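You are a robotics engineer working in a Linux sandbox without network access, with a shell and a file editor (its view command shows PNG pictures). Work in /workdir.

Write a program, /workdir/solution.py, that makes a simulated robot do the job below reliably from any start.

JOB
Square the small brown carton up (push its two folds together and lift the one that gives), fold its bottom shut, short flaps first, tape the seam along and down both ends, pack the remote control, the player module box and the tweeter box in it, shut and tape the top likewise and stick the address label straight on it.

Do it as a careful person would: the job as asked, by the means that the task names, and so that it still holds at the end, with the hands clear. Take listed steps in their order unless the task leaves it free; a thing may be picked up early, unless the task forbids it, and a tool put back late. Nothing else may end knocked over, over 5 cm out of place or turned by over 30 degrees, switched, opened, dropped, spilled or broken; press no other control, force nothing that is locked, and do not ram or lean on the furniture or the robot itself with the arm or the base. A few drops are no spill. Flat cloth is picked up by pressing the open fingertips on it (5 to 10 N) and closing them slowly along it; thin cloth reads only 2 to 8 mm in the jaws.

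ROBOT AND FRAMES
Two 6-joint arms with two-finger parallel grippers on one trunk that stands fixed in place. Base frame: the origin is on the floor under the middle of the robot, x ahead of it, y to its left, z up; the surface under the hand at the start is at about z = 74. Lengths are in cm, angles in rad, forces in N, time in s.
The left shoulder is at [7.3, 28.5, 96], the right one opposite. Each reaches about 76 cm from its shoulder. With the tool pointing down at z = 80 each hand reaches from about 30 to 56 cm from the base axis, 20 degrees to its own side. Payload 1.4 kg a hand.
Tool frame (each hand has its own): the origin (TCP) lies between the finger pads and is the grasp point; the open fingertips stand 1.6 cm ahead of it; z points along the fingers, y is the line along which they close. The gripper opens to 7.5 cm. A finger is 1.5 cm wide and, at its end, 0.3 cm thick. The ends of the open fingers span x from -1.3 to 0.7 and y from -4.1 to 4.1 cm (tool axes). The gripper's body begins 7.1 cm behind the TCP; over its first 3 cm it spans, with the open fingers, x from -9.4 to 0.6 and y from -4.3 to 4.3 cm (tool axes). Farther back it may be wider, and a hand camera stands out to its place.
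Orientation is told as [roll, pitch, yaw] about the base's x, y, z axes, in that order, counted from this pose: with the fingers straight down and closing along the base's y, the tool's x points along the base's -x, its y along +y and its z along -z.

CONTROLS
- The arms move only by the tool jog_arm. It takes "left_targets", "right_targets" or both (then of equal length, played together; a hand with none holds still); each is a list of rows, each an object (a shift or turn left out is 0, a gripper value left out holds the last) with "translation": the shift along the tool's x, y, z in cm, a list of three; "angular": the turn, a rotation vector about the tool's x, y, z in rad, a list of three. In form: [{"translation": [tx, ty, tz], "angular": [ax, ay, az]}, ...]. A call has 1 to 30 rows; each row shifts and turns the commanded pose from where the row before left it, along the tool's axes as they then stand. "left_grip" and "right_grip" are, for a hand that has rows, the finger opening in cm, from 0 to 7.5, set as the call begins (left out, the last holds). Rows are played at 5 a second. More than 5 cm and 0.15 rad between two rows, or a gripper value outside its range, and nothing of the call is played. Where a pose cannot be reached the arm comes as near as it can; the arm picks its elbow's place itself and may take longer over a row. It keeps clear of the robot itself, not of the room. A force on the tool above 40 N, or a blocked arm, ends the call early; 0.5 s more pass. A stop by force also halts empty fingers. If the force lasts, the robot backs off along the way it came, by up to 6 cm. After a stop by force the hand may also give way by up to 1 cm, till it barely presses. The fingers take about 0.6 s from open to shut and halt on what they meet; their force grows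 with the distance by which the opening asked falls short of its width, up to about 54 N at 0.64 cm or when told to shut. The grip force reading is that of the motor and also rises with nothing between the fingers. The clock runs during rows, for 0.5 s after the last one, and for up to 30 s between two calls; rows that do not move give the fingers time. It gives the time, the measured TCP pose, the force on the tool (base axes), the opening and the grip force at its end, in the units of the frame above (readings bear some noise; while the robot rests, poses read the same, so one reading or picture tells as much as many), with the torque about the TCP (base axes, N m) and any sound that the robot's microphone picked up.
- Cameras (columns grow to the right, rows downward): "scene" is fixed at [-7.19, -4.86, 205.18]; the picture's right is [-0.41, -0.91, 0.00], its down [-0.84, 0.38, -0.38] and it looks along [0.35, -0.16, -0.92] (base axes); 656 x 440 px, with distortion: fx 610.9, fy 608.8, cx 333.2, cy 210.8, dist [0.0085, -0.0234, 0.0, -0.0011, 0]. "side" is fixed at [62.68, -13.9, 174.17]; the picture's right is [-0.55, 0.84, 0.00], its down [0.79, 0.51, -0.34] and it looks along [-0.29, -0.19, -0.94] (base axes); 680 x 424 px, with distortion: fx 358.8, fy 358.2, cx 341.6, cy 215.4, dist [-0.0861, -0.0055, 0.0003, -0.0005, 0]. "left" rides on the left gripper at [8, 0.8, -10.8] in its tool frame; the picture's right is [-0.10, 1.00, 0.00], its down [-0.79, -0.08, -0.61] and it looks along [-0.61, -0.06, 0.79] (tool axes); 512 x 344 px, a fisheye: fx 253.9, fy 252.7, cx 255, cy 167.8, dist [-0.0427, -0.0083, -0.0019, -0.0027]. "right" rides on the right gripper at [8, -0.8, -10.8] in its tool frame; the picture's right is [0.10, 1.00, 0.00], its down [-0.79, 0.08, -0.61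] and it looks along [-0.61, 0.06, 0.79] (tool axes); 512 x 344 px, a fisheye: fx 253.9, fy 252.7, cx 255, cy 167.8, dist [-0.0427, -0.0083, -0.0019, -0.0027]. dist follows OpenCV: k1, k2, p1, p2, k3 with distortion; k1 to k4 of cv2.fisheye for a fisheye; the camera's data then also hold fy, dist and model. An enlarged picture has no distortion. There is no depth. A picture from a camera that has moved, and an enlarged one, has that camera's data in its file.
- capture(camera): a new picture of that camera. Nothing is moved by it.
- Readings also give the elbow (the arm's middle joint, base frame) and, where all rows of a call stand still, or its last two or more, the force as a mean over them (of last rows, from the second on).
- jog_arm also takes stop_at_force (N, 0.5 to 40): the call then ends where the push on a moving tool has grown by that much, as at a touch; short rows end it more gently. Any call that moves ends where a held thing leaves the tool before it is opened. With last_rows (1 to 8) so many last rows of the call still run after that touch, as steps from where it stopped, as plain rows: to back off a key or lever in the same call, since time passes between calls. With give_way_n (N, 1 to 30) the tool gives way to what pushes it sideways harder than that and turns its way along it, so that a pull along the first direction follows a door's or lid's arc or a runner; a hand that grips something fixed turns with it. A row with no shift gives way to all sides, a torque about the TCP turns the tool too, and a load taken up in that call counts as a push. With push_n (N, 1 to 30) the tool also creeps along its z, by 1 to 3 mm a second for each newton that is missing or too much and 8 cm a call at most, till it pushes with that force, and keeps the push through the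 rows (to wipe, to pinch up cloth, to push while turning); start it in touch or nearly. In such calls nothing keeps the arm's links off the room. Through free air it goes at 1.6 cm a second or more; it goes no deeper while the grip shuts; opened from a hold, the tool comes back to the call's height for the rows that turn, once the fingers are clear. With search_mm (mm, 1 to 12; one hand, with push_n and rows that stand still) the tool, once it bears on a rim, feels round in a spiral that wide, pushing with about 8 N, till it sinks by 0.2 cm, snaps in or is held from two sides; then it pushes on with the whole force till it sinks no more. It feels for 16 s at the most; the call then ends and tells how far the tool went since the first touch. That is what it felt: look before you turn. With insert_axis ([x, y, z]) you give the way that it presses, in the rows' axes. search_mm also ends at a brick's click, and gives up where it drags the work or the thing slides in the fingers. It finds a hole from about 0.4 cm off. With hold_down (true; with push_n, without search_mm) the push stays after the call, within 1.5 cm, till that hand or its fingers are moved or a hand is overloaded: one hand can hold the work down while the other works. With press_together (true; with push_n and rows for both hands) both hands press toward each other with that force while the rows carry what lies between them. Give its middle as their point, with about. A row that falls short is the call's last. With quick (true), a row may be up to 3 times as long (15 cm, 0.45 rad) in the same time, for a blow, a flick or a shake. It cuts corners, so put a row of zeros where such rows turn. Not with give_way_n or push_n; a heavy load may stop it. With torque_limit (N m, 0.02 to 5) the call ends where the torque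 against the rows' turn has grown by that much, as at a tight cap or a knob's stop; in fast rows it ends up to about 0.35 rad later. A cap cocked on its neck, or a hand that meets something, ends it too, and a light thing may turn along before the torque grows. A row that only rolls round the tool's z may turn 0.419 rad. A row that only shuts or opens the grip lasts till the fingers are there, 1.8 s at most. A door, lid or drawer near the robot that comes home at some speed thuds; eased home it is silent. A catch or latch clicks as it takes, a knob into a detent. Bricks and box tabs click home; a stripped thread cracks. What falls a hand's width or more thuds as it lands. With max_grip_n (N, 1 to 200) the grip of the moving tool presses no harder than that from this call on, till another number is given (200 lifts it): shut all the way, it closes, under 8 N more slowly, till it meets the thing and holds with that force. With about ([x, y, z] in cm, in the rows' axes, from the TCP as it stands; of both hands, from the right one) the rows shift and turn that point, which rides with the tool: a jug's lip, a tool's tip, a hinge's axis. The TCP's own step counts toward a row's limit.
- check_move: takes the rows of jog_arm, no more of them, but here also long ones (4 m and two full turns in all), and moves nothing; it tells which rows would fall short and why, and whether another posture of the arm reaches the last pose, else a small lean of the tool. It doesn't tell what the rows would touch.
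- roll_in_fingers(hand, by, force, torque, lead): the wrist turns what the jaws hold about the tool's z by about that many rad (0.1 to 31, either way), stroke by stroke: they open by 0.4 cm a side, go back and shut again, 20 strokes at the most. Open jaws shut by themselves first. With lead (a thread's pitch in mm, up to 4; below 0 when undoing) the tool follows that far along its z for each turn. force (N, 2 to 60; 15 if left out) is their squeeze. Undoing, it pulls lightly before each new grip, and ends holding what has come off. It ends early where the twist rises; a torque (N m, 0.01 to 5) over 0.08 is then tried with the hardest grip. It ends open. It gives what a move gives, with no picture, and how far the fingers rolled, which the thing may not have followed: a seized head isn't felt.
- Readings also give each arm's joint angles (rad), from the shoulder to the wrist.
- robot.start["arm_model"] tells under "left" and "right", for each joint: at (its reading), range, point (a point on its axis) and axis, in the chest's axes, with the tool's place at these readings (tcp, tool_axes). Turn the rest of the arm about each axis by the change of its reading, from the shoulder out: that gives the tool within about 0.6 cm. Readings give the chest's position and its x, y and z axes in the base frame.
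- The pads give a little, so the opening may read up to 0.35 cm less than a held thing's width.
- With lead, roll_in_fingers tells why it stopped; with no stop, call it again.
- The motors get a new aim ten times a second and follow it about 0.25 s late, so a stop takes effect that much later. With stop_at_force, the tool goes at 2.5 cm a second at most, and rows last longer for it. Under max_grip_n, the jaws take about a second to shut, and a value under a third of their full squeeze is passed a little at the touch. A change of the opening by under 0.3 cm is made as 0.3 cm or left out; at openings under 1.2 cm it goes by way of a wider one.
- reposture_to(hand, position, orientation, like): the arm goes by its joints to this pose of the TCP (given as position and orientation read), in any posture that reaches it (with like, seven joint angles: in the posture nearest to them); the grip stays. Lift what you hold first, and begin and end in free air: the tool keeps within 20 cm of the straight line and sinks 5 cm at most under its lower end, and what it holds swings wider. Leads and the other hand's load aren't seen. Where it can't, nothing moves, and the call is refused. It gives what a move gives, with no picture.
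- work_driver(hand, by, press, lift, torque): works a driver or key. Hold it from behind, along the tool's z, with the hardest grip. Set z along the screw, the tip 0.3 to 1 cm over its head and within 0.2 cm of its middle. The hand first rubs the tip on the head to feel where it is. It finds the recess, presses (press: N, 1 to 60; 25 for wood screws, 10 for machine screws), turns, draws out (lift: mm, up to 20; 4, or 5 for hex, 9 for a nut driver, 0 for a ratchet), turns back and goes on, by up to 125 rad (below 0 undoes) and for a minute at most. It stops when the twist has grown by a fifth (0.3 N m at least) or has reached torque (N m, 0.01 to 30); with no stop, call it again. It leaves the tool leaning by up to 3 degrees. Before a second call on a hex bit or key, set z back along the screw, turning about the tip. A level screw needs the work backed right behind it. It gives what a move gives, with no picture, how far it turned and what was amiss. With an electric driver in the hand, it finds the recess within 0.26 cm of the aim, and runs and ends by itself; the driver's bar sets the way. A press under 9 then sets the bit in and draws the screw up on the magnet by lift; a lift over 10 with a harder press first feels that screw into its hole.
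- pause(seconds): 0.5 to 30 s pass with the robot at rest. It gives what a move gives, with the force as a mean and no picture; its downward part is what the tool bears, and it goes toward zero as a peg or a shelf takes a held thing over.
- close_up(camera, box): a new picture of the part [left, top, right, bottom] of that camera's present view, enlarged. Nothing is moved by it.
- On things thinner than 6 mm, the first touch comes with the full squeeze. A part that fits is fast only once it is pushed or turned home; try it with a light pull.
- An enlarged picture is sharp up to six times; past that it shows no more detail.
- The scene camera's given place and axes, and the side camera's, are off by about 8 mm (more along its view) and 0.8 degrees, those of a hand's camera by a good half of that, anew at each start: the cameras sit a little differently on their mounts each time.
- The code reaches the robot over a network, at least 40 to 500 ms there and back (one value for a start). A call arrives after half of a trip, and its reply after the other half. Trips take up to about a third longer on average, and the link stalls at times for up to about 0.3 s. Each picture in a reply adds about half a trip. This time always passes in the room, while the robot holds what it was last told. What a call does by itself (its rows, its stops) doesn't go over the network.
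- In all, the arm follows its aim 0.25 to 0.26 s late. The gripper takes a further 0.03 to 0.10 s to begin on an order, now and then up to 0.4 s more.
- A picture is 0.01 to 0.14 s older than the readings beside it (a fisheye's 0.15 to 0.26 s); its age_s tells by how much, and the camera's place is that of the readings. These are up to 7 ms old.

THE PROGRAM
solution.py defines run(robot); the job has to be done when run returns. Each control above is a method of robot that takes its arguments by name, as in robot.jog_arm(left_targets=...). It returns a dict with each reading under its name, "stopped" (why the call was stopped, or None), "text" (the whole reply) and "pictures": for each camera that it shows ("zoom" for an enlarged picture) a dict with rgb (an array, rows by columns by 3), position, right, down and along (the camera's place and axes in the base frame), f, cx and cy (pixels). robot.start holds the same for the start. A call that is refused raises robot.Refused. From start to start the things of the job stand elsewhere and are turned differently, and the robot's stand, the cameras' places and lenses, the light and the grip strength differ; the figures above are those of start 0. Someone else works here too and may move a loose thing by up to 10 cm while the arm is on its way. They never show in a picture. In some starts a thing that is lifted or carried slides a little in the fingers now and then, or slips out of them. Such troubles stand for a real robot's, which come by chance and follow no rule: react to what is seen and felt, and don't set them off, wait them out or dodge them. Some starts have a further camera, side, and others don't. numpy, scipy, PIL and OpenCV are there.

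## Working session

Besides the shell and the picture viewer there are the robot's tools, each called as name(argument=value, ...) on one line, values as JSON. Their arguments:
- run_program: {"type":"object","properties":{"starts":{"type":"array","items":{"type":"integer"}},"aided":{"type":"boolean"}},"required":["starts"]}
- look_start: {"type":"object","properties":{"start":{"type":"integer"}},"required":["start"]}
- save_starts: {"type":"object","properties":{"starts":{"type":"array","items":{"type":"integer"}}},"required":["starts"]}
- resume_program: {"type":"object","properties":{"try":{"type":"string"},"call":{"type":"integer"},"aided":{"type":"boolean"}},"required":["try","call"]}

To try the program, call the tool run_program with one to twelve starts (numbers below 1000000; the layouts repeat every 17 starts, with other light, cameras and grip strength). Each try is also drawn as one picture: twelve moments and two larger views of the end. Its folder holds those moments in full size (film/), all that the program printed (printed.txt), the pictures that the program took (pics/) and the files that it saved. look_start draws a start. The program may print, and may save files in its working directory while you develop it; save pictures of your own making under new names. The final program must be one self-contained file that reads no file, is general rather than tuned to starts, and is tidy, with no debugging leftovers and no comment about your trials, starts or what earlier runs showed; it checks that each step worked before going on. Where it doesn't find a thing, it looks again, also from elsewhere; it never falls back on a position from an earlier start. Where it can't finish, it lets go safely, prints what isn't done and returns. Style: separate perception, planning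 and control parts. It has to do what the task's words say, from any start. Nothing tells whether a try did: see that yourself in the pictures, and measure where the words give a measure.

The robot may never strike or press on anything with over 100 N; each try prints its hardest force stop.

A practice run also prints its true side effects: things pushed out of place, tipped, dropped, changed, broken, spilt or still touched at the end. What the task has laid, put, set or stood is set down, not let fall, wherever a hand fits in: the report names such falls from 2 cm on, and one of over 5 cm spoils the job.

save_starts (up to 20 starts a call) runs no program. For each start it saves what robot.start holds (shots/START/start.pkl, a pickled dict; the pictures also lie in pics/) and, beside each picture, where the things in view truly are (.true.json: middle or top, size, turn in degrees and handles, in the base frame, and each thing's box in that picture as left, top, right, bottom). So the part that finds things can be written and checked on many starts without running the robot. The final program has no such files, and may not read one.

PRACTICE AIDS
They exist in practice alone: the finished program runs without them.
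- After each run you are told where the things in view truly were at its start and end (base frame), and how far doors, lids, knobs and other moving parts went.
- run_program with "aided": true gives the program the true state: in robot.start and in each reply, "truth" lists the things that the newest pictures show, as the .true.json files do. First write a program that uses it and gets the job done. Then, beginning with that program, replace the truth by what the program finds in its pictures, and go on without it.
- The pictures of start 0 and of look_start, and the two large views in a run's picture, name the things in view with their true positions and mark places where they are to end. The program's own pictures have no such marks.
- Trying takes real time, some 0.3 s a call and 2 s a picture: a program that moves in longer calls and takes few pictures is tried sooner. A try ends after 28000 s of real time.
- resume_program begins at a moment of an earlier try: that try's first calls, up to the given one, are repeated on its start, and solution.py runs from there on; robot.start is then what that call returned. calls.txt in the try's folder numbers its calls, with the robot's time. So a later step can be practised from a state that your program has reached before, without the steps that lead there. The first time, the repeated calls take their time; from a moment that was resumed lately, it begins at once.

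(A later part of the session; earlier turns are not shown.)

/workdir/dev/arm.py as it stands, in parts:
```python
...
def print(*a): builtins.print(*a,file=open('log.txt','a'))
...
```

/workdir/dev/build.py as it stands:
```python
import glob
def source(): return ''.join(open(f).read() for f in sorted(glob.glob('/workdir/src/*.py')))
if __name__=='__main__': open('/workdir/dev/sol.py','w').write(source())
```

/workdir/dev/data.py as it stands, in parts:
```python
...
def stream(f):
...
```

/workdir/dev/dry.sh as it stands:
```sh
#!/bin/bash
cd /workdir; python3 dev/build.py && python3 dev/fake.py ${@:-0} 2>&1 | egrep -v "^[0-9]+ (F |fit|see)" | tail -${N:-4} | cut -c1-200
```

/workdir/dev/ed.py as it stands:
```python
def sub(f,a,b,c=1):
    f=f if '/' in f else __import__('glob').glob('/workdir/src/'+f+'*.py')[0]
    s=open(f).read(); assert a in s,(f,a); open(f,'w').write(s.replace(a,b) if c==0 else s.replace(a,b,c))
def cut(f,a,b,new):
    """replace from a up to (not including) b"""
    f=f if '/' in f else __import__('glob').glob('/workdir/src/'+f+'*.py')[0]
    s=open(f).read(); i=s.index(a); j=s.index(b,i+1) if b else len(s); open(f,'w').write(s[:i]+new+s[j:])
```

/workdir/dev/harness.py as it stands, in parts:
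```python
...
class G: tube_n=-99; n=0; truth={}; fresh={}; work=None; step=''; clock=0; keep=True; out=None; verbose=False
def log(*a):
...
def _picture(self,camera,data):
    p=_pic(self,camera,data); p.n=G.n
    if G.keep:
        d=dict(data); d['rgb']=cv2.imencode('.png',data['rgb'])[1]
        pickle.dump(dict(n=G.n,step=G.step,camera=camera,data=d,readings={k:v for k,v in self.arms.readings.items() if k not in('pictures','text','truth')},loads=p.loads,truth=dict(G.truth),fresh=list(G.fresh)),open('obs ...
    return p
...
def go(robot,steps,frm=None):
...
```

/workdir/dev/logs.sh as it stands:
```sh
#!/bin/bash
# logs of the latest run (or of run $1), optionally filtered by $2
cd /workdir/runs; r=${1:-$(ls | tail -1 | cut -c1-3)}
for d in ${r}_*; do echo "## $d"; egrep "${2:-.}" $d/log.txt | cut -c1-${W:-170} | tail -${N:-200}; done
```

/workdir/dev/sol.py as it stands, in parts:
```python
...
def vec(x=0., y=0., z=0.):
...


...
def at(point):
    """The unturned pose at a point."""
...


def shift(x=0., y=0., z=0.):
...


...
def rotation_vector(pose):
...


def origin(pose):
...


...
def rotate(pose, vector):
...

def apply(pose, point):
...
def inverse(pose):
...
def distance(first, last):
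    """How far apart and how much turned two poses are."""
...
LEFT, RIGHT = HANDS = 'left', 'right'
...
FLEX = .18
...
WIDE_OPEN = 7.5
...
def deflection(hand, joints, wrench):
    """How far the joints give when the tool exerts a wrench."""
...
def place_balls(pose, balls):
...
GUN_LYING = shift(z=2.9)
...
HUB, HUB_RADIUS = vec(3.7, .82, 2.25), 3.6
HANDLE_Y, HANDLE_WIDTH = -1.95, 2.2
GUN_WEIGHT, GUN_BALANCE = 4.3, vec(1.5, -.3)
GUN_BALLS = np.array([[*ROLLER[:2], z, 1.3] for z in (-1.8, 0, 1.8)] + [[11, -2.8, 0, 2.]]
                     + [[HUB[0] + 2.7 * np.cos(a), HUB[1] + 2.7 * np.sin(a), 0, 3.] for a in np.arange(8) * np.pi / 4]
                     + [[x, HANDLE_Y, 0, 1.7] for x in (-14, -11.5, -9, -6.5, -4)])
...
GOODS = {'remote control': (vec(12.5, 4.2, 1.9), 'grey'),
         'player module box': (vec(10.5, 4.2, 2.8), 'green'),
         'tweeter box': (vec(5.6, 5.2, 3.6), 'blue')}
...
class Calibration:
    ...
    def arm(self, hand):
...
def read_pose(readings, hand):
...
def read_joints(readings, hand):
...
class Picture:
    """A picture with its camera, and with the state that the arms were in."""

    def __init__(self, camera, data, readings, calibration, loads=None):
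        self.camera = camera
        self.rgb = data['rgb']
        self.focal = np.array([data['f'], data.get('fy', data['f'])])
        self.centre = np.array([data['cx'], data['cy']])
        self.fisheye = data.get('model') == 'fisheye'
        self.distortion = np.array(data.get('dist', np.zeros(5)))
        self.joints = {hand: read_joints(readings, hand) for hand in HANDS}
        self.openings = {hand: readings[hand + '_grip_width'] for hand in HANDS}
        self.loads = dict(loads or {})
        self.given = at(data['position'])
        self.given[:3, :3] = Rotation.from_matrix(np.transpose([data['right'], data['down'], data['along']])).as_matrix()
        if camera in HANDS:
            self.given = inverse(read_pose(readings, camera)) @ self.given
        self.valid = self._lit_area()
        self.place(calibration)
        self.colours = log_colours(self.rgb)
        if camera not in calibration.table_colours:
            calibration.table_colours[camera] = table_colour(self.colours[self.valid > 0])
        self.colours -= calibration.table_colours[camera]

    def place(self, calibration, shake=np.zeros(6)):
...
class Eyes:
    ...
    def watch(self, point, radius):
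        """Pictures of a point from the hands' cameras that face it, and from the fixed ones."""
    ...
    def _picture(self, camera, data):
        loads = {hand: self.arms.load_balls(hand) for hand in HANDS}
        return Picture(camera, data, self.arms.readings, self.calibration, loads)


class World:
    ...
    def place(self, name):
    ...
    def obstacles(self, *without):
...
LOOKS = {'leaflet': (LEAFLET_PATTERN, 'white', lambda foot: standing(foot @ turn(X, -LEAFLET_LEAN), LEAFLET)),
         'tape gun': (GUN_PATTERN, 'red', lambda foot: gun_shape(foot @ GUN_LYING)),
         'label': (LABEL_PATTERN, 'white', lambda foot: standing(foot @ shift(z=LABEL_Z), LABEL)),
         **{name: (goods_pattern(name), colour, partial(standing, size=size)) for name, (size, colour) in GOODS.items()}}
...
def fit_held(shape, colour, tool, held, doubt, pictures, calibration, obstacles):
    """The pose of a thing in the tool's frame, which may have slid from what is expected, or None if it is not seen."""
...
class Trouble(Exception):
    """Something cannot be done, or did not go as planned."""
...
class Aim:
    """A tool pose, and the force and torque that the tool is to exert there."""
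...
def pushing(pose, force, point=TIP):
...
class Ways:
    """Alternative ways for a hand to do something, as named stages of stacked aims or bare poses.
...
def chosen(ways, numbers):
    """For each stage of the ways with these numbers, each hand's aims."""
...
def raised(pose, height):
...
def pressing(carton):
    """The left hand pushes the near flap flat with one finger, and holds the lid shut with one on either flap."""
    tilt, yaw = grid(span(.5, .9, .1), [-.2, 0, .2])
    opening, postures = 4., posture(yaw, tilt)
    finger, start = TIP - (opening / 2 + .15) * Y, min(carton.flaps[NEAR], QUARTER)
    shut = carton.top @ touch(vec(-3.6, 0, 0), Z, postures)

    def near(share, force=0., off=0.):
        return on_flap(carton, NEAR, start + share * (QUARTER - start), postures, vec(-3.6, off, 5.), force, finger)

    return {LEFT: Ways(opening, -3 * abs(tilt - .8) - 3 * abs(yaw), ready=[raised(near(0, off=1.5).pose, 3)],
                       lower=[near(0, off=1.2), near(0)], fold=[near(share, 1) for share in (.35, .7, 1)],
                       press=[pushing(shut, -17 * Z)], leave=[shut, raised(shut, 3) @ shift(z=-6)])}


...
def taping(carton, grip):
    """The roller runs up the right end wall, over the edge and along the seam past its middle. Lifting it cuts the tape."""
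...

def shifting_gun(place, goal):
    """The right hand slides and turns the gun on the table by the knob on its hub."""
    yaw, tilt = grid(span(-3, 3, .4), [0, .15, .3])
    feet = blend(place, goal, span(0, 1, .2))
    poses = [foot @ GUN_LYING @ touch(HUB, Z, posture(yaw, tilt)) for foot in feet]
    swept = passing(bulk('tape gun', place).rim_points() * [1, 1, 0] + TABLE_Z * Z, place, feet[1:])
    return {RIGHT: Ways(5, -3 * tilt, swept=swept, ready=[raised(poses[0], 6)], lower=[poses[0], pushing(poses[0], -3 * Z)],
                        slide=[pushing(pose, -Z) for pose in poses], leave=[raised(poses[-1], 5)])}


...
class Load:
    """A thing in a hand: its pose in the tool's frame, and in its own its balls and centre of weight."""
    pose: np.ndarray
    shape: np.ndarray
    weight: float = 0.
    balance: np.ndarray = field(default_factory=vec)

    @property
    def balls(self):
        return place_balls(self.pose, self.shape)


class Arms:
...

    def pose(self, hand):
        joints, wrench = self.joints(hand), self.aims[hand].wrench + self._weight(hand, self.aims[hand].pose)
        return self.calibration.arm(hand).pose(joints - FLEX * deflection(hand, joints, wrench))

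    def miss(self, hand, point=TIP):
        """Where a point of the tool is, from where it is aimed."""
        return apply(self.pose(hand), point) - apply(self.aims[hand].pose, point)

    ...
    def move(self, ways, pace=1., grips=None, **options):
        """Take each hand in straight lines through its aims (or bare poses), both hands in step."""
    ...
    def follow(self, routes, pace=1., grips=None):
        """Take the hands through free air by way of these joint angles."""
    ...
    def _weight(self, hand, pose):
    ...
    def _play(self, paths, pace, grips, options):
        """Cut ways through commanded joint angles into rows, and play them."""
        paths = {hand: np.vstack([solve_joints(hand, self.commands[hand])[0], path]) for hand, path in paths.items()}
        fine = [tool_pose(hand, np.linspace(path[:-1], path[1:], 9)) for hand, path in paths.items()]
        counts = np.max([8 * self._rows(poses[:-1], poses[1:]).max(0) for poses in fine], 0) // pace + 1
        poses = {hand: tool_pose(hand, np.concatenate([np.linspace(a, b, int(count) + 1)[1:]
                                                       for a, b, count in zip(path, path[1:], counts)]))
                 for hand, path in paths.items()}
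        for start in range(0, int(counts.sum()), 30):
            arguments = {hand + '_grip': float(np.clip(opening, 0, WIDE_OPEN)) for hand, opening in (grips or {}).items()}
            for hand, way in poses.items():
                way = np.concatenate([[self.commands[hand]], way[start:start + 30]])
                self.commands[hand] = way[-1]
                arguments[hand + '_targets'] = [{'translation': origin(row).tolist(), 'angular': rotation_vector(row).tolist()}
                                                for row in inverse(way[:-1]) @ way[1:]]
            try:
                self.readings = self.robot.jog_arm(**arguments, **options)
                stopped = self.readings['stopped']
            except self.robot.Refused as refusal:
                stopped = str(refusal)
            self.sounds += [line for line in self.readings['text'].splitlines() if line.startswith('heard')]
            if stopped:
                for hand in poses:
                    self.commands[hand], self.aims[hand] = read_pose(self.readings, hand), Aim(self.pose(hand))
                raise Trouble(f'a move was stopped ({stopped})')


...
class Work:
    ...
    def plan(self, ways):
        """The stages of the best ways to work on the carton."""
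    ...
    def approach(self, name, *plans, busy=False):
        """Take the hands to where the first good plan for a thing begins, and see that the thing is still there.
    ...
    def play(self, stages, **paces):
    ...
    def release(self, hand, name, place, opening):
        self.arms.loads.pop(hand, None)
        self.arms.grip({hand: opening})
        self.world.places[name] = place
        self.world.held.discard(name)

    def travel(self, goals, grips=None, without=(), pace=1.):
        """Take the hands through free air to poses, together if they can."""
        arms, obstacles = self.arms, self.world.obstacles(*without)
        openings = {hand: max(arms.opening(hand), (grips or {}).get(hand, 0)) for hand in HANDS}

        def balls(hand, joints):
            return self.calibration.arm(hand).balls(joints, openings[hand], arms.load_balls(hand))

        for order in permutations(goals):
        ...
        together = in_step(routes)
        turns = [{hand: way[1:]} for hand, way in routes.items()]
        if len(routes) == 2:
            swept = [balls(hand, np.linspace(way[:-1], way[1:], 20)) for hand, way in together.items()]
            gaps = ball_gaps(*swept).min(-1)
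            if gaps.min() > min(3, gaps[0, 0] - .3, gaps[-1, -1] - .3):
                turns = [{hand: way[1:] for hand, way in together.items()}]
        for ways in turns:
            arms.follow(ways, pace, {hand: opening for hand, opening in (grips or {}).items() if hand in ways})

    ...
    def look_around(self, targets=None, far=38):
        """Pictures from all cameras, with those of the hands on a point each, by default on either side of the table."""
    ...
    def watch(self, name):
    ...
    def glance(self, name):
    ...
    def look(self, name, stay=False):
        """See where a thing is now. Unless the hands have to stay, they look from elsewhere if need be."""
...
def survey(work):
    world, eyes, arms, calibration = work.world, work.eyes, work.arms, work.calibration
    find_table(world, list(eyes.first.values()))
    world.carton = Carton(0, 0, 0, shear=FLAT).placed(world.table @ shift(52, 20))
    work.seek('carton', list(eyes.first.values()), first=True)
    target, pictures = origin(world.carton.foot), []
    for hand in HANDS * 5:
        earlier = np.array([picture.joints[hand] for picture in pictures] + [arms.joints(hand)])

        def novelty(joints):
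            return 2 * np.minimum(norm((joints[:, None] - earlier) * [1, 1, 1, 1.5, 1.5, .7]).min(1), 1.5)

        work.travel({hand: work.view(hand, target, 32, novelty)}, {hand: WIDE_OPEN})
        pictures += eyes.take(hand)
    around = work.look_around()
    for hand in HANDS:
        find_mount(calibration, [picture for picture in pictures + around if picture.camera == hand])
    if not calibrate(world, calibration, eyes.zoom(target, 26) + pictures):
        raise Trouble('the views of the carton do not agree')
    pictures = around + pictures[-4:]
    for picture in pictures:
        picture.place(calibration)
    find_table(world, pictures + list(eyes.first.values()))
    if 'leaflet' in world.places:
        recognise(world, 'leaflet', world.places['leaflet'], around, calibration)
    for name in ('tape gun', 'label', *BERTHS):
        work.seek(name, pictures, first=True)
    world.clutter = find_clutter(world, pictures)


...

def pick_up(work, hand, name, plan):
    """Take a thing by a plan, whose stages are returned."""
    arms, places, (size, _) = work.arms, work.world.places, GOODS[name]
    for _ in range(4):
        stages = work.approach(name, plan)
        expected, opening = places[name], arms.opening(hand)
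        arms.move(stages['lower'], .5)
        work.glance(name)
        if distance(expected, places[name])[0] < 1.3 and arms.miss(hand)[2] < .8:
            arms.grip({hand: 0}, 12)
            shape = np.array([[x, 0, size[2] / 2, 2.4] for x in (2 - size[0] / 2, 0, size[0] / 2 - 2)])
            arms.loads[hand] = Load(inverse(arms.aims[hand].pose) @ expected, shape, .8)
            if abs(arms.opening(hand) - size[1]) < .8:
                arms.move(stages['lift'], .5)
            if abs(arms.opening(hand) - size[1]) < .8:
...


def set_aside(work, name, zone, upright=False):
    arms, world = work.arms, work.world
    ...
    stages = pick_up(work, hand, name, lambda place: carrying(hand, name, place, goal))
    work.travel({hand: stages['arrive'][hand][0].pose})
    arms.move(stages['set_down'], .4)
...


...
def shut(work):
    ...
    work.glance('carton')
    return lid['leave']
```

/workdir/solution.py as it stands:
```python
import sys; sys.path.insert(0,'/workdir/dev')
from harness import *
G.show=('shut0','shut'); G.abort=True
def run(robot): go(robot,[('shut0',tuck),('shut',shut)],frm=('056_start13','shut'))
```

```bash
cd /workdir && cat dev/data.py dev/fake.py dev/obs.py dev/showfit.py | cut -c1-220
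```

```text
import sys,pickle,json,glob,time,os; sys.path.insert(0,'/workdir/dev'); sys.dont_write_bytecode=True
from sol import *
np.set_printoptions(precision=2,suppress=True,linewidth=200)
D=np.radians
M=pickle.load(open('/workdir/tmp/M.pkl','rb'))
def tpose(t): return at(t['centre'])@turn(Z,D(t['yaw']))
def true_flat(n):
    t=M[n%17]['small brown carton inside']; p=apply(at(t['top'])@turn(Z,D(t['yaw'])),vec(7,4.2)); return Carton(p[0],p[1],D(t['yaw']),False,FLAT)
def start_pics(n,cal=None):
    s=pickle.load(open(f'/workdir/shots/{n}/start.pkl','rb')); cal=cal or Calibration()
    return [Picture(c,d,s,cal) for c,d in s['pictures'].items()]
def montage(ims,cols,w,out='/workdir/tmp/a.png'):
    h=int(w*ims[0].shape[0]/ims[0].shape[1]); ims=[cv2.resize(i if i.ndim==3 else cv2.merge([i]*3),(w,h),interpolation=cv2.INTER_AREA) for i in ims]; ims+=[ims[0]*0]*(-len(ims)%cols)
    cv2.imwrite(out,np.vstack([np.hstack(ims[i:i+cols]) for i in range(0,len(ims),cols)])[...,::-1])
def u8(a,lo,hi): return np.uint8(np.clip((np.nan_to_num(a,nan=lo)-lo)/(hi-lo),0,1)*255)
def stream(f):
    with open(f,'rb') as g:
        while True:
            try: yield pickle.load(g)
            except EOFError: return
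def load_obs(run,cal=None,keep=lambda o:True):
    cal=cal or Calibration(); out=[]
    for o in stream(f'/workdir/runs/{run}/obs.pkl'):
        if not keep(o): continue
        o['data']['rgb']=cv2.imdecode(o['data']['rgb'],1); p=Picture(o['camera'],o['data'],o['readings'],cal,o['loads']); p.n=o['n']; p.truth=o['truth']; p.fresh=o['fresh']; p.step=o['step']; p.zoomed='dist' not in o['da
    return out,cal
def draw(p,model,values,obst=Boxes(),k=2,crop=True):
    o=Outline(p,model,model.boxes(*values),obst); im=cv2.resize(p.rgb,None,fx=k,fy=k,interpolation=cv2.INTER_CUBIC)
    if len(o.pixels)<5: return im
    off,st=o.edges(7)
    for q,n,f,s,ou,w in zip(o.pixels,o.normals,off,st,o.outer,o.weights):
        sup=(s/w*np.exp(-f**2/8)).max(); cv2.circle(im,tuple(np.int32(((q+.5)*k-.5)*4)),5,(0,255,0 if ou else 255) if sup>.4 else (255,0,0 if ou else 255),-1,cv2.LINE_AA,2)
    if crop:
        lo,hi=o.pixels.min(0)*k,o.pixels.max(0)*k; c=(lo+hi)/2; r=max((hi-lo)[0]/2/1.3,(hi-lo)[1]/2)+15
        im=cv2.getRectSubPix(im,(int(2.6*r),int(2*r)),tuple(map(float,c)))
    return im
FLATM=Model(lambda x,y,yaw:Carton(x,y,yaw,shear=FLAT).boxes(),'card')
def true_cal(ps,n,cal):
    T=true_flat(n); tv=np.array([T.x,T.y,T.yaw]); use=[p for p in ps if p.zoomed][-2:]+[p for p in ps if p.camera in HANDS][2:12]
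    c0=Calibration()
    for h in HANDS: find_mount(c0,[p for p in ps if p.camera==h][:6])
    prior=e=Estimate.guess(c0,tv,[.05,.05,.005])
    for p in use:
        f=fit(FLATM,[p],e)
        if f.support>.4: e=f
    e=fit(FLATM,use,prior,start=e.mean); cal.errors=e.mean[:ERRORS]; cal.certainty=leading(e.certainty,ERRORS)
    for p in ps:
        if p not in use: p.place(cal)
    return e,use
def wire(im,p,boxes,k=1,col=(0,255,0)):
    for P,s in zip(boxes.poses,boxes.sizes):
        for a in range(3):
            for u,v in product((-.5,.5),repeat=2):
                q=np.zeros((30,3)); q[:,a]=np.linspace(-.5,.5,30); q[:,(a+1)%3]=u; q[:,(a+2)%3]=v; w=apply(P,q*s); w=w[unit(w-origin(p.pose))@p.pose[:3,2]>.35]
                if len(w)>1: cv2.polylines(im,[np.int32(p.project(w)*k)],False,col,1,cv2.LINE_AA)
    return im
def plan_view(w,extra=(),title='',k=3):
    im=np.full((120*k,150*k,3),255,np.uint8); px=lambda P:np.int32(np.c_[(55-P[:,1])*k,(92-P[:,0])*k])
    cv2.fillPoly(im,[px(apply(w.table,np.array([[0,0,0],[200,0,0],[200,w.depth,0],[0,w.depth,0]])))],(240,228,210))
    def box(B,col,t=-1):
        for P,s in zip(B.poses,B.sizes):
            h=cv2.convexHull(px(apply(P,np.array(list(product((-.5,.5),repeat=3)))*s))); cv2.drawContours(im,[h],-1,col,t)
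    if w.carton: box(w.carton.boxes(),(205,170,110))
    for nme,p in w.places.items(): box(bulk(nme,p),{'le':(180,180,180),'ta':(220,40,40),'la':(60,60,90),'re':(0,0,0),'pl':(0,160,0),'tw':(0,0,230)}[nme[:2]])
    box(TRUNK,(90,90,90),1)
    for B,col in extra: box(B,col,1)
    cv2.putText(im,str(title),(5,20),0,.6,(0,0,0),2); return im
def true_carton(T,yaw=-QUARTER):
    """the Carton that the truth describes (needs both end walls)"""
    c=lambda k:np.array(T['C '+k]['centre']); sh=D(T['C right wall']['now'])
    z=unit(np.array(T['C right wall']['axis'])); d=c('right wall')-c('left wall'); d=unit(d-z*(d@z))
    x=rotate(turn(z,np.arctan2(CARD*np.cos(sh),20+CARD*np.sin(sh))),d); m=(c('right wall')+c('left wall'))/2
    names=[f'{w} {e}' for e in('top','bottom') for w in('front','right','back','left')]
    up=abs(z[2])>.7; want=vec(np.cos(yaw),np.sin(yaw),0)
    if x@want<0: x=-x; names=[names[i] for i in(2,3,0,1,6,7,4,5)]
    if (z[2] if up else np.cross(z,x)[2])<0: z=-z; sh=np.pi-sh; names=[names[i] for i in(6,5,4,7,2,1,0,3)]
    return Carton(m[0],m[1],np.arctan2(x[1],x[0]),up,sh,tuple(D(T.get(f'C {n} flap',{}).get('now',0)) for n in names))
def why(ways,cal=None,obst=Boxes(),numbers=None):
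    """which limit binds on the best way"""
    cal=cal or Calibration(); n,room=(numbers,0) if numbers else choose(cal,ways,obst); print('room %.1f'%room,n)
    for h,k in n.items():
        w=ways[h]; P=w.poses[k]; q,r=cal.arm(h).solve(P); g=clearances(cal.arm(h).balls(q,w.opening,w.load),obst+w.avoid,None,w.slack)
        names=[s for s,a in w.stages.items() for _ in a]
        for i,s in enumerate(names): print(h[0],s[:6].ljust(6),origin(P[i]).round(0),'z',P[i][:3,2].round(1),'q',q[i].round(1),'reach %.1f gap %.1f@%d'%(r[i],g[i].min(),g[i].argmin()))
        if w.swept is not None: print('swept %.1f'%(obst+TRUNK).gap(w.swept).min(),'liking %.1f'%w.liking[k])
"""kinematic dry run"""
import sys,os,runpy; sys.path.insert(0,'/workdir/dev')
from harness import *
class Fake:
    class Refused(Exception): pass
    def __init__(s,n):
        s.start=pickle.load(open(f'/workdir/shots/{n}/start.pkl','rb')); s.start['truth']=list(pickle.load(open('/workdir/tmp/M.pkl','rb'))[n%17].values())
        s.r={k:v for k,v in s.start.items() if k!='pictures'}; s.r['stopped']=None; s.r['text']=''
        s.T={h:read_pose(s.r,h) for h in HANDS}
    def jog_arm(s,**k):
        for h in s.T:
            rows=k.get(h+'_targets',[]); assert len(rows)<=30
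            for r in rows:
                assert np.linalg.norm(r['translation'])<=5 and np.linalg.norm(r['angular'])<=.15,r
                s.T[h]=s.T[h]@twist(np.r_[r['translation'],r['angular']])
            if h+'_grip' in k: assert rows and 0<=k[h+'_grip']<=7.5; s.r[h+'_grip_width']=k[h+'_grip']
            s.r[h+'_position']=list(origin(s.T[h])); s.r[h+'_orientation']=list(Rotation.from_matrix((s.T[h]@inverse(posture()))[:3,:3]).as_euler('xyz'))
        s.r['clock']+=.8+.2*max(len(k.get(h+'_targets',[])) for h in HANDS)
        return dict(s.r)
    def capture(s,camera): s.r['clock']+=.45; return {'pictures':{camera:s.start['pictures'][camera]},'stopped':None}
    def close_up(s,camera,box): s.r['clock']+=.45; return {'pictures':{'zoom':s.start['pictures'][camera]},'stopped':None}
if __name__=='__main__':
    os.makedirs('/workdir/tmp/dry',exist_ok=True); os.chdir('/workdir/tmp/dry'); os.system('rm -f *.pkl')
    G.keep=False; G.out=sys.stdout; G.dry=True; time.sleep=lambda s:None
    W=pickle.load(open('/workdir/tmp/worlds.pkl','rb'))
    import harness
    def _survey(w): w.world.__dict__.update(W[G.start%17].__dict__)
    harness.survey=sol.survey=_survey; Work.glance=lambda s,n:True; sol.fit_held=lambda sh,c,t,held,*a:held
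    def _judge(s,*o,**k): s.world.carton=replace(o[0],shear=1.55) if o[0].shear>1.4 else o[0]; return 0
    Work.judge=_judge; harness.report=lambda *a:0; Eyes.watch=lambda *a:[]; Eyes.take=lambda *a:[]
    _grip=Arms.grip; _ap=Work.approach
    def ap(s,name,*a,**k): G.name=name; return _ap(s,name,*a,**k)
    def grip(s,o,force=200):
        _grip(s,{h:v or (GOODS[G.name][0][1] if G.name in GOODS else 2.2 if G.name=='tape gun' else .2) for h,v in o.items()},force); s.sounds+=['heard: rip','heard: snap']
    Arms.grip=grip; Work.approach=ap
    g=runpy.run_path('/workdir/solution.py')
    for n in sys.argv[1:]: print('--',n); G.n=0; G.start=int(n); g['run'](Fake(int(n)))
"""obs.py run cols width calls... : montage of recorded pictures by call number"""
import sys; sys.path.insert(0,'/workdir/dev')
from data import *
run,cols,w=sys.argv[1],int(sys.argv[2]),int(sys.argv[3]); ns=[]
for a in sys.argv[4:]:
    ns+=list(range(int(a.split('-')[0]),int(a.split('-')[-1])+1))
ims=[]
for o in stream(f'/workdir/runs/{run}/obs.pkl'):
    if o['n'] in ns:
        im=cv2.imdecode(o['data']['rgb'],1); h=int(w*.75); s=min(w/im.shape[1],h/im.shape[0]); im=cv2.resize(im,None,fx=s,fy=s,interpolation=cv2.INTER_AREA)[:h,:w]
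        c=np.zeros((h,w,3),np.uint8); c[:im.shape[0],:im.shape[1]]=im; cv2.putText(c,str(o['n']),(3,14),0,.5,(255,255,0),1); ims.append(c)
montage(ims,cols,w)
"""showfit.py run call [index]: overlay of a recorded carton fit"""
import sys; sys.path.insert(0,'/workdir/dev')
from data import *
run,n=sys.argv[1],int(sys.argv[2]); k=int(sys.argv[3]) if len(sys.argv)>3 else 0
_,step,ns,c0,doubt,world,cal,c,sup,o=[f for f in stream(f'/workdir/runs/{run}/fits.pkl') if f[0]==n][k]
ps,_=load_obs(run,cal,lambda o:o['n'] in ns)
c,e=fit_carton(world,c0,ps,cal,doubt); print(e.support,e.edges,np.r_[c.x,c.y,np.degrees([c.yaw,c.shear,*c.flaps])].round(1))
m=Model(lambda:c.boxes(),'card',.3)
montage([draw(p,m,(),world.obstacles('carton')) for p in ps],2,560)
```

```bash
cd /workdir && cat > tmp/e.py <<'E'
import sys; sys.path.insert(0,'/workdir/dev')
from ed import *
sub('c1',"def __init__(self, camera, data, readings, calibration, loads=None):","def __init__(self, camera, data, arms, calibration):")
sub('c1',"""{hand: read_joints(readings, hand) for hand in HANDS}
        self.openings = {hand: readings[hand + '_grip_width'] for hand in HANDS}
        self.loads = dict(loads or {})""","""{hand: arms.bent(hand) for hand in HANDS}
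        self.openings = {hand: arms.opening(hand) for hand in HANDS}
        self.loads = {hand: arms.load_balls(hand) for hand in HANDS}""")
sub('c1',"read_pose(readings, camera)","read_pose(arms.readings, camera)")
sub('c4',"""        loads = {hand: self.arms.load_balls(hand) for hand in HANDS}
        return Picture(camera, data, self.arms.readings, self.calibration, loads)""","""        return Picture(camera, data, self.arms, self.calibration)""")
cut('e_',"    def pose(self, hand):","    def miss(",'''    def bent(self, hand):
        """The joint angles with what the links give under their load."""
        joints, wrench = self.joints(hand), self.aims[hand].wrench + self._weight(hand, self.aims[hand].pose)
        return joints - FLEX * deflection(hand, joints, wrench)

    def pose(self, hand):
        return self.calibration.arm(hand).pose(self.bent(hand))

''')
sub('e_',"its pose in the tool's frame, and in its own","its foot in the tool's frame, and from that")
sub('/workdir/dev/data.py',"def start_pics(","""class FA:
    def __init__(s,r,loads=None,bent=None): s.readings=r; s.l=loads or {}; s.b=bent
    def bent(s,h): return s.b[h] if s.b else read_joints(s.readings,h)
    def opening(s,h): return s.readings[h+'_grip_width']
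    def load_balls(s,h): return s.l.get(h)
def start_pics(""")
sub('/workdir/dev/data.py',"Picture(c,d,s,cal)","Picture(c,d,FA(s),cal)")
sub('/workdir/dev/data.py',"o['readings'],cal,o['loads'])","FA(o['readings'],o['loads'],o.get('bent')),cal)")
sub('/workdir/dev/harness.py',"loads=p.loads,","loads=dict(p.loads),bent=p.joints,")
sub('d2',"vec(-3.6, off, 5.), force, finger)","vec(-3.6, off, 5.3), force, finger)")
sub('d2',"press=[pushing(shut, -17 * Z)], leave=","press=[pushing(shut, -17 * Z)], brace=[pushing(shut, rotate(carton.foot, vec(3, 0, -17)))],\n                       leave=")
sub('d2',"def shifting_gun(",'''def laying(hand, load, place):
    """The hand sets its load down, just as it holds it."""
    pose = place[None] @ inverse(load.pose)
    return {hand: Ways(5, 0, ready=[raised(pose, 7)], leave=[raised(pose, 7)],
                       set_down=[raised(pose, 1), pushing(pose, -load.weight * Z, apply(load.pose, load.balance))])}


def shifting_gun(''')
cut('g_',"def pick_up(","def set_aside(",'''def load_of(name, foot):
    if name == 'tape gun':
        return Load(foot, place_balls(GUN_LYING, GUN_BALLS), GUN_WEIGHT, apply(GUN_LYING, GUN_BALANCE))
    length, _, height = GOODS[name][0]
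    return Load(foot, np.array([[x, 0, height / 2, 2.4] for x in (2 - length / 2, 0, length / 2 - 2)]), .8)


def pick_up(work, hand, name, plan, busy=False):
    """Take a thing by a plan, whose stages are returned."""
    arms, places = work.arms, work.world.places
    width, force = (HANDLE_WIDTH, 200) if name == 'tape gun' else (GOODS[name][0][1], 12)
    for _ in range(4):
        stages = work.approach(name, plan, busy=busy)
        expected, opening = places[name], arms.opening(hand)
        arms.move(stages['lower'], .5)
        work.glance(name)
        if distance(expected, places[name])[0] < 1.3 and arms.miss(hand)[2] < .8:
            arms.grip({hand: 0}, force)
            arms.loads[hand] = load_of(name, inverse(arms.aims[hand].pose) @ expected)
            if abs(arms.opening(hand) - width) < .8:
                arms.move(stages['lift'], .5)
            if abs(arms.opening(hand) - width) < .8:
                work.world.held.add(name)
                return stages
            work.release(hand, name, places[name], opening)
        arms.move(stages['ready'])
        work.look(name, stay=busy)
    raise Trouble(f'the {name} cannot be picked up')


def put_down(work, hand, name, place):
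    arms = work.arms
    stages = chosen(laying(hand, arms.loads[hand], place), {hand: 0})
    work.travel({hand: stages['ready'][hand][0].pose}, pace=.7)
    work.play(stages, set_down=.4)
    work.release(hand, name, place, min(arms.opening(hand) + 2.5, WIDE_OPEN))
    work.play(stages, leave=.7)


''')
sub('f_',"""        self.arms.loads.pop(hand, None)
""","""        self.arms.loads.pop(hand, None)
        self.arms.aims[hand] = Aim(self.arms.aims[hand].pose)
""")
sub('g_',"    return lid['leave']\n",'''    work.lid = lid


def feel_gun(work):
    """See how the gun lies in the jaws, and return the tool's pose in its frame."""
    load = work.arms.loads[RIGHT]
    tool = work.arms.pose(RIGHT)
    pictures = work.eyes.watch(apply(tool @ load.pose, HUB), 20)
    for picture in pictures:
        picture.loads = {}
    seen = fit_held(LOOKS['tape gun'][2], 'red', tool, load.pose, [.5, .1, .4, .02, .12, .02], pictures, work.calibration, work.world.obstacles())
    if seen is not None:
        load.pose = seen
    return inverse(load.pose @ GUN_LYING)


def lay_strip(work):
    arms, world, lid = work.arms, work.world, work.lid
    home = world.places['tape gun']
    pick_up(work, RIGHT, 'tape gun', taking_gun, busy=True)
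    grip = feel_gun(work)
    work.approach('carton', partial(taping, grip=grip), busy=True)
    strip = work.plan(taping(world.carton, feel_gun(work)))
    work.play(strip, ready=.5)
    arms.move({**strip['touch'], LEFT: lid['press'][LEFT] + lid['brace'][LEFT]}, .3)
    arms.move({**strip['climb'], LEFT: lid['brace'][LEFT] + lid['press'][LEFT]}, .25)
    work.play(strip, press=.3)
    work.play(lid, leave=.6)
    work.play(strip, roll=.25, cut=.5)
    put_down(work, RIGHT, 'tape gun', home)
''')
sub('d2',"leave=[shut, raised(shut, 3) @ shift(z=-6)])}","leave=[shut, raised(shut, 3) @ shift(z=-3), at(rotate(carton.foot, vec(-13, 0, 7))) @ shut])}")
E
python3 tmp/e.py && cat >> dev/harness.py <<'E'
_fh=sol.fit_held
def _fit_held(shape,colour,tool,held,*a):
    r=_fh(shape,colour,tool,held,*a)
    if r is None: log('held NONE')
    else:
        d=r@inverse(held); t=G.fresh.get('red tape gun')
        log('held',origin(d),DEG(rotation_vector(d)),*([origin(tool@r@GUN_LYING)-t['centre']] if t and colour=='red' else []))
    return r
sol.fit_held=_fit_held
E
cat > solution.py <<'E'
import sys; sys.path.insert(0,'/workdir/dev')
from harness import *
G.show=('tape',); G.abort=True; G.split=('tape.climb','tape.press'); G.snap=('tape.touch','tape.press','tape.roll','tape.cut')
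def end(w): w.look_around(dict.fromkeys(HANDS, origin(w.world.carton.middle)),32)
def run(robot): go(robot,[('tape',lay_strip),('look',end)],frm=('057_start13','end'))
E
N=8 dev/dry.sh 13
```

```text
-- 13
218 == tape t=0 cpu=0
218 FAIL AttributeError 'Work' object has no attribute 'lid' lay_strip:2329
218 == fail t=0 cpu=0
```

```bash
cd /workdir && cat > solution.py <<'E'
import sys; sys.path.insert(0,'/workdir/dev')
from harness import *
G.show=('tape',); G.abort=True; G.split=('tape.climb','tape.press'); G.snap=('tape.touch','tape.press','tape.roll','tape.cut')
def end(w): w.look_around(dict.fromkeys(HANDS, origin(w.world.carton.middle)),32)
def pre(w):
    ways=pressing(w.world.carton); k=np.argmin(distance(ways[LEFT].stages['press'][0].pose,w.arms.aims[LEFT].pose)[1]); w.lid=chosen(ways,{LEFT:k})
def run(robot): go(robot,[('pre',pre),('tape',lay_strip),('look',end)],frm=('057_start13','end'))
E
N=8 dev/dry.sh 13
```

```text
-- 13
218 == pre t=0 cpu=0
218 == tape t=0 cpu=0
240 == look t=340 cpu=1
241 == end t=345 cpu=1
```

resume_program(try="057_start13", call=218, aided=true)

```text
start 13: the program ran to its end; ended at 299 s after 17 calls; force stops 0; side effects: pk carton back bottom is still touched; pk carton front bottom is still touched; picture: runs/058_start13/film.png
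truly, at the start (base frame, cm): remote control middle [49.3, -3.3, 74.9], turned 35.0 degrees; small brown carton inside top [38.9, -20.3, 81.3], turned -116.0 degrees; player module box middle [54.9, 6.9, 75.4], turned 176.0 degrees; tweeter box middle [67.2, 10.1, 75.8], turned -76.0 degrees; address label middle [70.3, -0.8, 81.5], turned -118.0 degrees; small brown carton back bottom flap middle [29.1, -31.1, 75.1], turned to 0.0 degrees (shut 90.0, open 0.0); small brown carton back wall middle [36.6, -34.7, 75.1], turned to 178.0 degrees (shut 90.0, open 0.0); small brown carton front bottom flap middle [35.2, -18.5, 74.2], turned to 0.0 degrees (shut 90.0, open 0.0); small brown carton left bottom flap middle [36.8, -15.9, 74.8], turned to 0.0 degrees (shut 90.0, open 0.0); small brown carton left wall middle [44.0, -19.4, 74.8], turned to 2.0 degrees (shut 90.0, open 0.0); small brown carton back top flap middle [44.2, -38.4, 75.1], turned to 0.0 degrees (shut 90.0, open 0.0); small brown carton front top flap middle [50.3, -25.8, 74.2], turned to 0.0 degrees (shut 90.0, open 0.0); small brown carton left top flap middle [51.2, -22.9, 74.8], turned to 0.0 degrees (shut 90.0, open 0.0); red tape gun middle [17.7, -51.4, 76.9], turned -17.0 degrees; carton leaflet middle [52.1, -55.2, 87.3], turned -125.0 degrees
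truly, at the end (base frame, cm): small brown carton middle [32.3, -17.5, 85.9], turned -97.0 degrees; remote control middle [65.4, -24.1, 74.9], turned -63.0 degrees; small brown carton inside top [39.4, -18.3, 90.1], turned -97.0 degrees; player module box middle [54.9, 6.9, 75.4], turned 176.0 degrees; tweeter box middle [67.2, 10.1, 75.8], turned -76.0 degrees; address label middle [70.3, -0.8, 81.5], turned -118.0 degrees; small brown carton left bottom flap middle [40.1, -11.8, 90.4], turned to 88.9 degrees (shut 90.0, open 0.0); small brown carton front bottom flap middle [35.7, -17.9, 91.5], turned to 76.9 degrees (shut 90.0, open 0.0); small brown carton back bottom flap middle [43.0, -18.9, 91.3], turned to 80.8 degrees (shut 90.0, open 0.0); small brown carton left wall middle [40.6, -8.3, 85.9], turned to 89.2 degrees (shut 90.0, open 0.0); small brown carton right bottom flap middle [38.7, -25.0, 90.4], turned to 89.2 degrees (shut 90.0, open 0.0); small brown carton back wall middle [46.5, -19.4, 85.9], turned to 90.8 degrees (shut 90.0, open 0.0); red tape gun middle [16.9, -56.9, 76.9], turned 2.0 degrees; small brown carton right wall middle [38.2, -28.5, 85.9], turned to 89.2 degrees (shut 90.0, open 0.0); small brown carton left top flap middle [40.6, -8.3, 77.9], turned to 0.3 degrees (shut 90.0, open 0.0); small brown carton front top flap middle [32.2, -17.5, 77.5], turned to -1.3 degrees (shut 90.0, open 0.0)
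truly, parts that move: small brown carton back bottom flap turns from 90 (shut) to 0 (open) degrees: 0 at the start, -2 to 90.4 on the way, 80.8 at the end; small brown carton back wall turns from 90 (shut) to 0 (open) degrees: 178 at the start, 89.5 to 178 on the way, 90.8 at the end; small brown carton front bottom flap turns from 90 (shut) to 0 (open) degrees: 0 at the start, -0.6 to 90 on the way, 76.9 at the end; small brown carton left bottom flap turns from 90 (shut) to 0 (open) degrees: 0 at the start, 0 to 124.9 on the way, 88.9 at the end; small brown carton left wall turns from 90 (shut) to 0 (open) degrees: 2 at the start, 2 to 90.5 on the way, 89.2 at the end; small brown carton back top flap turns from 90 (shut) to 0 (open) degrees: 0 at the start, -0.1 to 3.2 on the way, 2.8 at the end; small brown carton front top flap turns from 90 (shut) to 0 (open) degrees: 0 at the start, -1.8 to 2.1 on the way, -1.3 at the end; small brown carton left top flap turns from 90 (shut) to 0 (open) degrees: 0 at the start, 0 to 0.3 on the way, 0.3 at the end
```

```bash
cd /workdir && dev/logs.sh
```

```text
## 058_start13
218 == pre t=281 cpu=0
218 == tape t=281 cpu=0
224 lower [39.5 -18.2 11.9] y-96 r90 Kb90 Fb90 Lb90 Rb90 r [-0.2 -0.2 0.1]
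229 grip [39.5 -18.2 11.9] y-96 r90 Kb90 Fb90 Lb90 Rb90 r [0.1 -0.2 0.1]
230 lift [39.5 -18.2 11.9] y-96 r90 Kb90 Fb90 Lb90 Rb90 r [-0 -0.1 0.3]
234 held [0.2 0 -0.4] [0.1 -1.7 0.2] [-0 0.1 0.2]
235 TEXT stopped in row 7 (right hand): the held thing left the tool; the commanded pose is now the measured one
235 FAIL Trouble a move was stopped (stopped in row 7 (right hand): the held thing left the tool; the commanded pose is now the measured one) lay_strip:2333 approach:1959
235 == fail t=299 cpu=1
```

View /workdir/runs/058_start13/film.png

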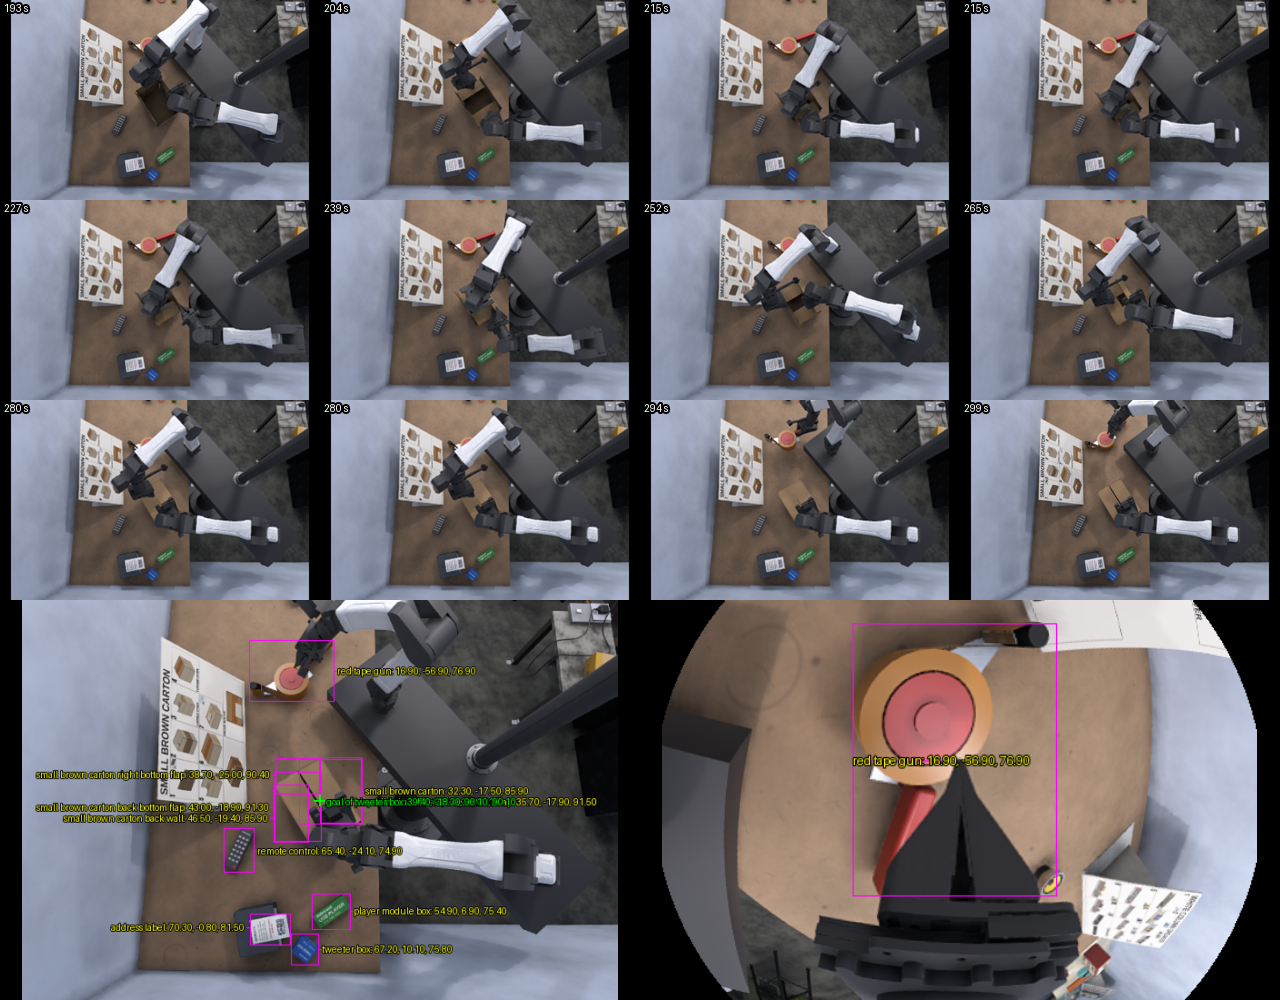

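```bash
cd /workdir && cat dev/hist.py | cut -c1-250; python3 dev/hist.py 058_start13 224 236; python3 dev/obs.py 058_start13 2 480 225 231-234; tail -5 runs/058_start13/calls.txt | cut -c1-250
```

```text
"""hist.py run from to : poses of calls in the carton's frame"""
import sys; sys.path.insert(0,'/workdir/dev')
from data import *
np.set_printoptions(precision=1)
run,a,b=sys.argv[1],int(sys.argv[2]),int(sys.argv[3])
f=[x for x in glob.glob(f'/workdir/runs/{run}/state_*.pkl')]; w=pickle.load(open(max(f,key=os.path.getmtime),'rb'))[1]
for n,step,cmd,aims,r,loads,hs in stream(f'/workdir/runs/{run}/hist.pkl'):
    if a<=n<=b:
        for h in hs:
            A=w.calibration.arm(h); q=read_joints(r,h); P=A.pose(q); qc=solve_joints(h,cmd[h])[0]
            B=Arm(h,np.r_[np.zeros(6),-1,np.zeros(5)]).balls(qc,r[h+'_grip_width']); g=TRUNK.gap(B[:,:3])-B[:,3]; g[UPPER_ARM]=99; g2=ball_gaps(B[:HAND_BALLS],B[UPPER_ARM])
            print(n,h[0],getattr(aims[h],'name',''),'tip',apply(P,TIP),'z',P[:3,2],'y',P[:3,1],'qc',qc,'w',r[h+'_grip_width'],'F',np.array(r[h+'_ft_force']),f'trunk {g.min():.1f}@{g.argmin()} arm {g2.min():.1f}')
224 r lower tip [ 13.5 -51.7  74.8] z [ 0.3 -0.1 -1. ] y [-0.3 -1.   0. ] qc [-1.6  0.3  2.7  0.1 -0.3  1.9] w 4.99 F [ 0.  -0.7  2.8] trunk 0.4@15 arm 6.5
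229 r lower tip [ 13.5 -52.   74.8] z [ 0.3 -0.1 -1. ] y [-0.3 -1.   0. ] qc [-1.6  0.3  2.7  0.1 -0.3  1.9] w 2.18 F [0.3 1.4 1. ] trunk 0.8@16 arm 6.5
230 r lift tip [ 13.8 -52.   83.1] z [ 0.3 -0.1 -1. ] y [-0.3 -1.   0. ] qc [-1.6 -0.1  2.6  0.6 -0.4  1.9] w 2.18 F [ 0.4  0.  -6.8] trunk 3.6@15 arm 9.1
235 r  tip [ 19.1 -54.5  87.5] z [ 0.3 -0.3 -0.9] y [ 0.3 -0.8  0.4] qc [-0.1 -0.6  2.5 -0.1  0.  -0.1] w 0.0 F [ 0.5  0.8 -0.1] trunk 12.1@32 arm 10.7
231 294.8 s capture
232 295.2 s capture
233 295.5 s close_up
234 295.8 s close_up
235 298.7 s jog_arm
```

View /workdir/tmp/a.png

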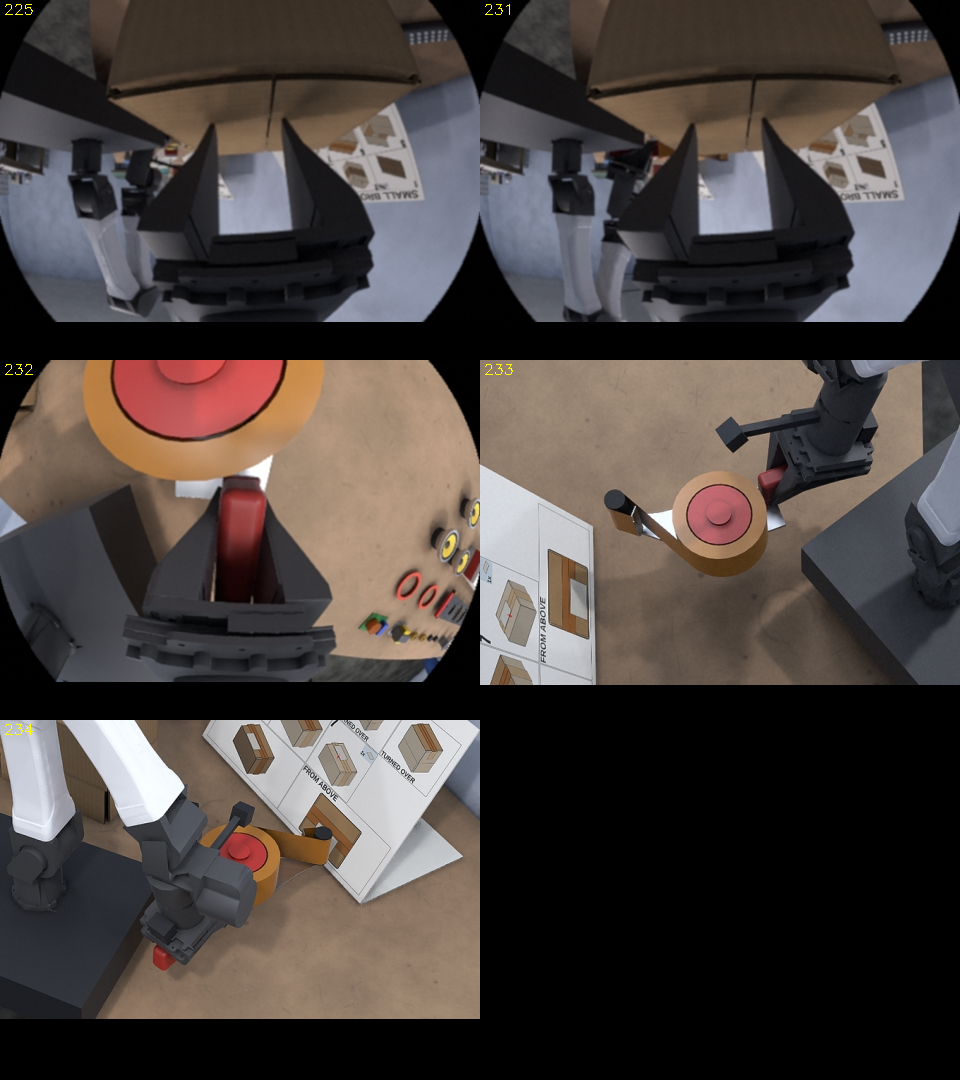

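```bash
cd /workdir && python3 - <<'E'
import sys; sys.path.insert(0,'/workdir/dev')
from data import *
for n,T in stream('runs/058_start13/truth.pkl'):
    if n>=230: print(n,{k[2:]:t['now'] for k,t in T.items() if 'bottom' in k and 'now' in t},T.get('red tape gun',{}).get('centre'))
for n,step,cmd,aims,r,loads,hs in stream('runs/058_start13/hist.pkl'):
    if n>=230: print(n,r['left_position'],r['left_ft_force'],origin(cmd['left']),r['clock'])
E
cat runs/*/log.txt | grep TEXT | sed -E 's/^[0-9]+ //; s/[0-9.-]+/N/g' | sort | uniq -c | sort -rn | cut -c1-260 | head -20
```

```text
230 {'left bottom flap': 90.0, 'front bottom flap': 90.0, 'back bottom flap': 90.4, 'right bottom flap': 90.0} [17.9, -51.3, 85.3]
235 {'left bottom flap': 88.9, 'front bottom flap': 76.9, 'back bottom flap': 80.8, 'right bottom flap': 89.2} [16.9, -56.9, 76.9]
230 [37.78, -13.25, 93.11] [-1.6, 0.7, 21.1] [34.24 -6.25 82.11] 294.3
235 [38.21, -14.54, 95.17] [0.2, -0.9, 2.9] [34.24 -6.25 82.11] 298.7
     71 TEXT head pan, tilt: [N, N]
     16 TEXT heard: rip
      6 TEXT right hand out of reach, approached as far as the arm can: row N (row N: the arm would meet the robot's body; short by N cm and N rad)
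      5 TEXT every row is in reach
      3 TEXT stopped in row N (right hand): the held thing left the tool; the commanded pose is now the measured one
      3 TEXT heard: snap
      2 TEXT the right upper arm leant on something, up to N N
      2 TEXT left hand out of reach, approached as far as the arm can: row N (row N: joint N at its end (N is at the shoulder); short by N cm and N rad) / the left forearm leant on something, up to N N / stops so far: N
      1 TEXT the left forearm leant on something, up to N N / stops so far: N / stopped in row N (left hand): the arm was blocked (forearm on something outside); the commanded pose is now the measured one
      1 TEXT the left forearm leant on something, up to N N
      1 TEXT stops so far: N / stopped in row N (right hand): the arm was blocked; the commanded pose is now the measured one
      1 TEXT stops so far: N / stopped in row N (right hand): the arm was blocked (hand on something outside); the commanded pose is now the measured one
      1 TEXT right hand would fall short: row N (row N: the arm would meet the other arm; short by N cm and N rad; another posture of the arm reaches the last pose)
      1 TEXT right hand out of reach, approached as far as the arm can: row N (row N: joint N at its end (N is at the shoulder); short by N cm and N rad) / the right upper arm leant on something, up to N N
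      1 TEXT heard: snap, rip
      1 TEXT heard: rip, rip
      1 TEXT head pan, tilt: [N, N] / stops so far: N / stopped in row N (right hand): the arm was blocked (hand on something outside); the commanded pose is now the measured one
```

```bash
cd /workdir && cat > tmp/e.py <<'E'
import sys; sys.path.insert(0,'/workdir/dev')
from ed import *
sub('e_',"""                for hand in poses:
                    self.commands[hand], self.aims""","""                for hand in HANDS:
                    self.commands[hand], self.aims""")
sub('f_',"def travel(self, goals, grips=None, without=(), pace=1.):","def travel(self, goals, grips=None, without=()):")
sub('f_',"arms.follow(ways, pace, {hand","arms.follow(ways, .55 if arms.loads.keys() & ways else 1., {hand")
sub('g_',"[0].pose}, pace=.7)","[0].pose})")
E
python3 tmp/e.py; dev/dry.sh 13
```

```text
218 == pre t=0 cpu=1
218 == tape t=0 cpu=1
241 == look t=348 cpu=1
242 == end t=353 cpu=1
```

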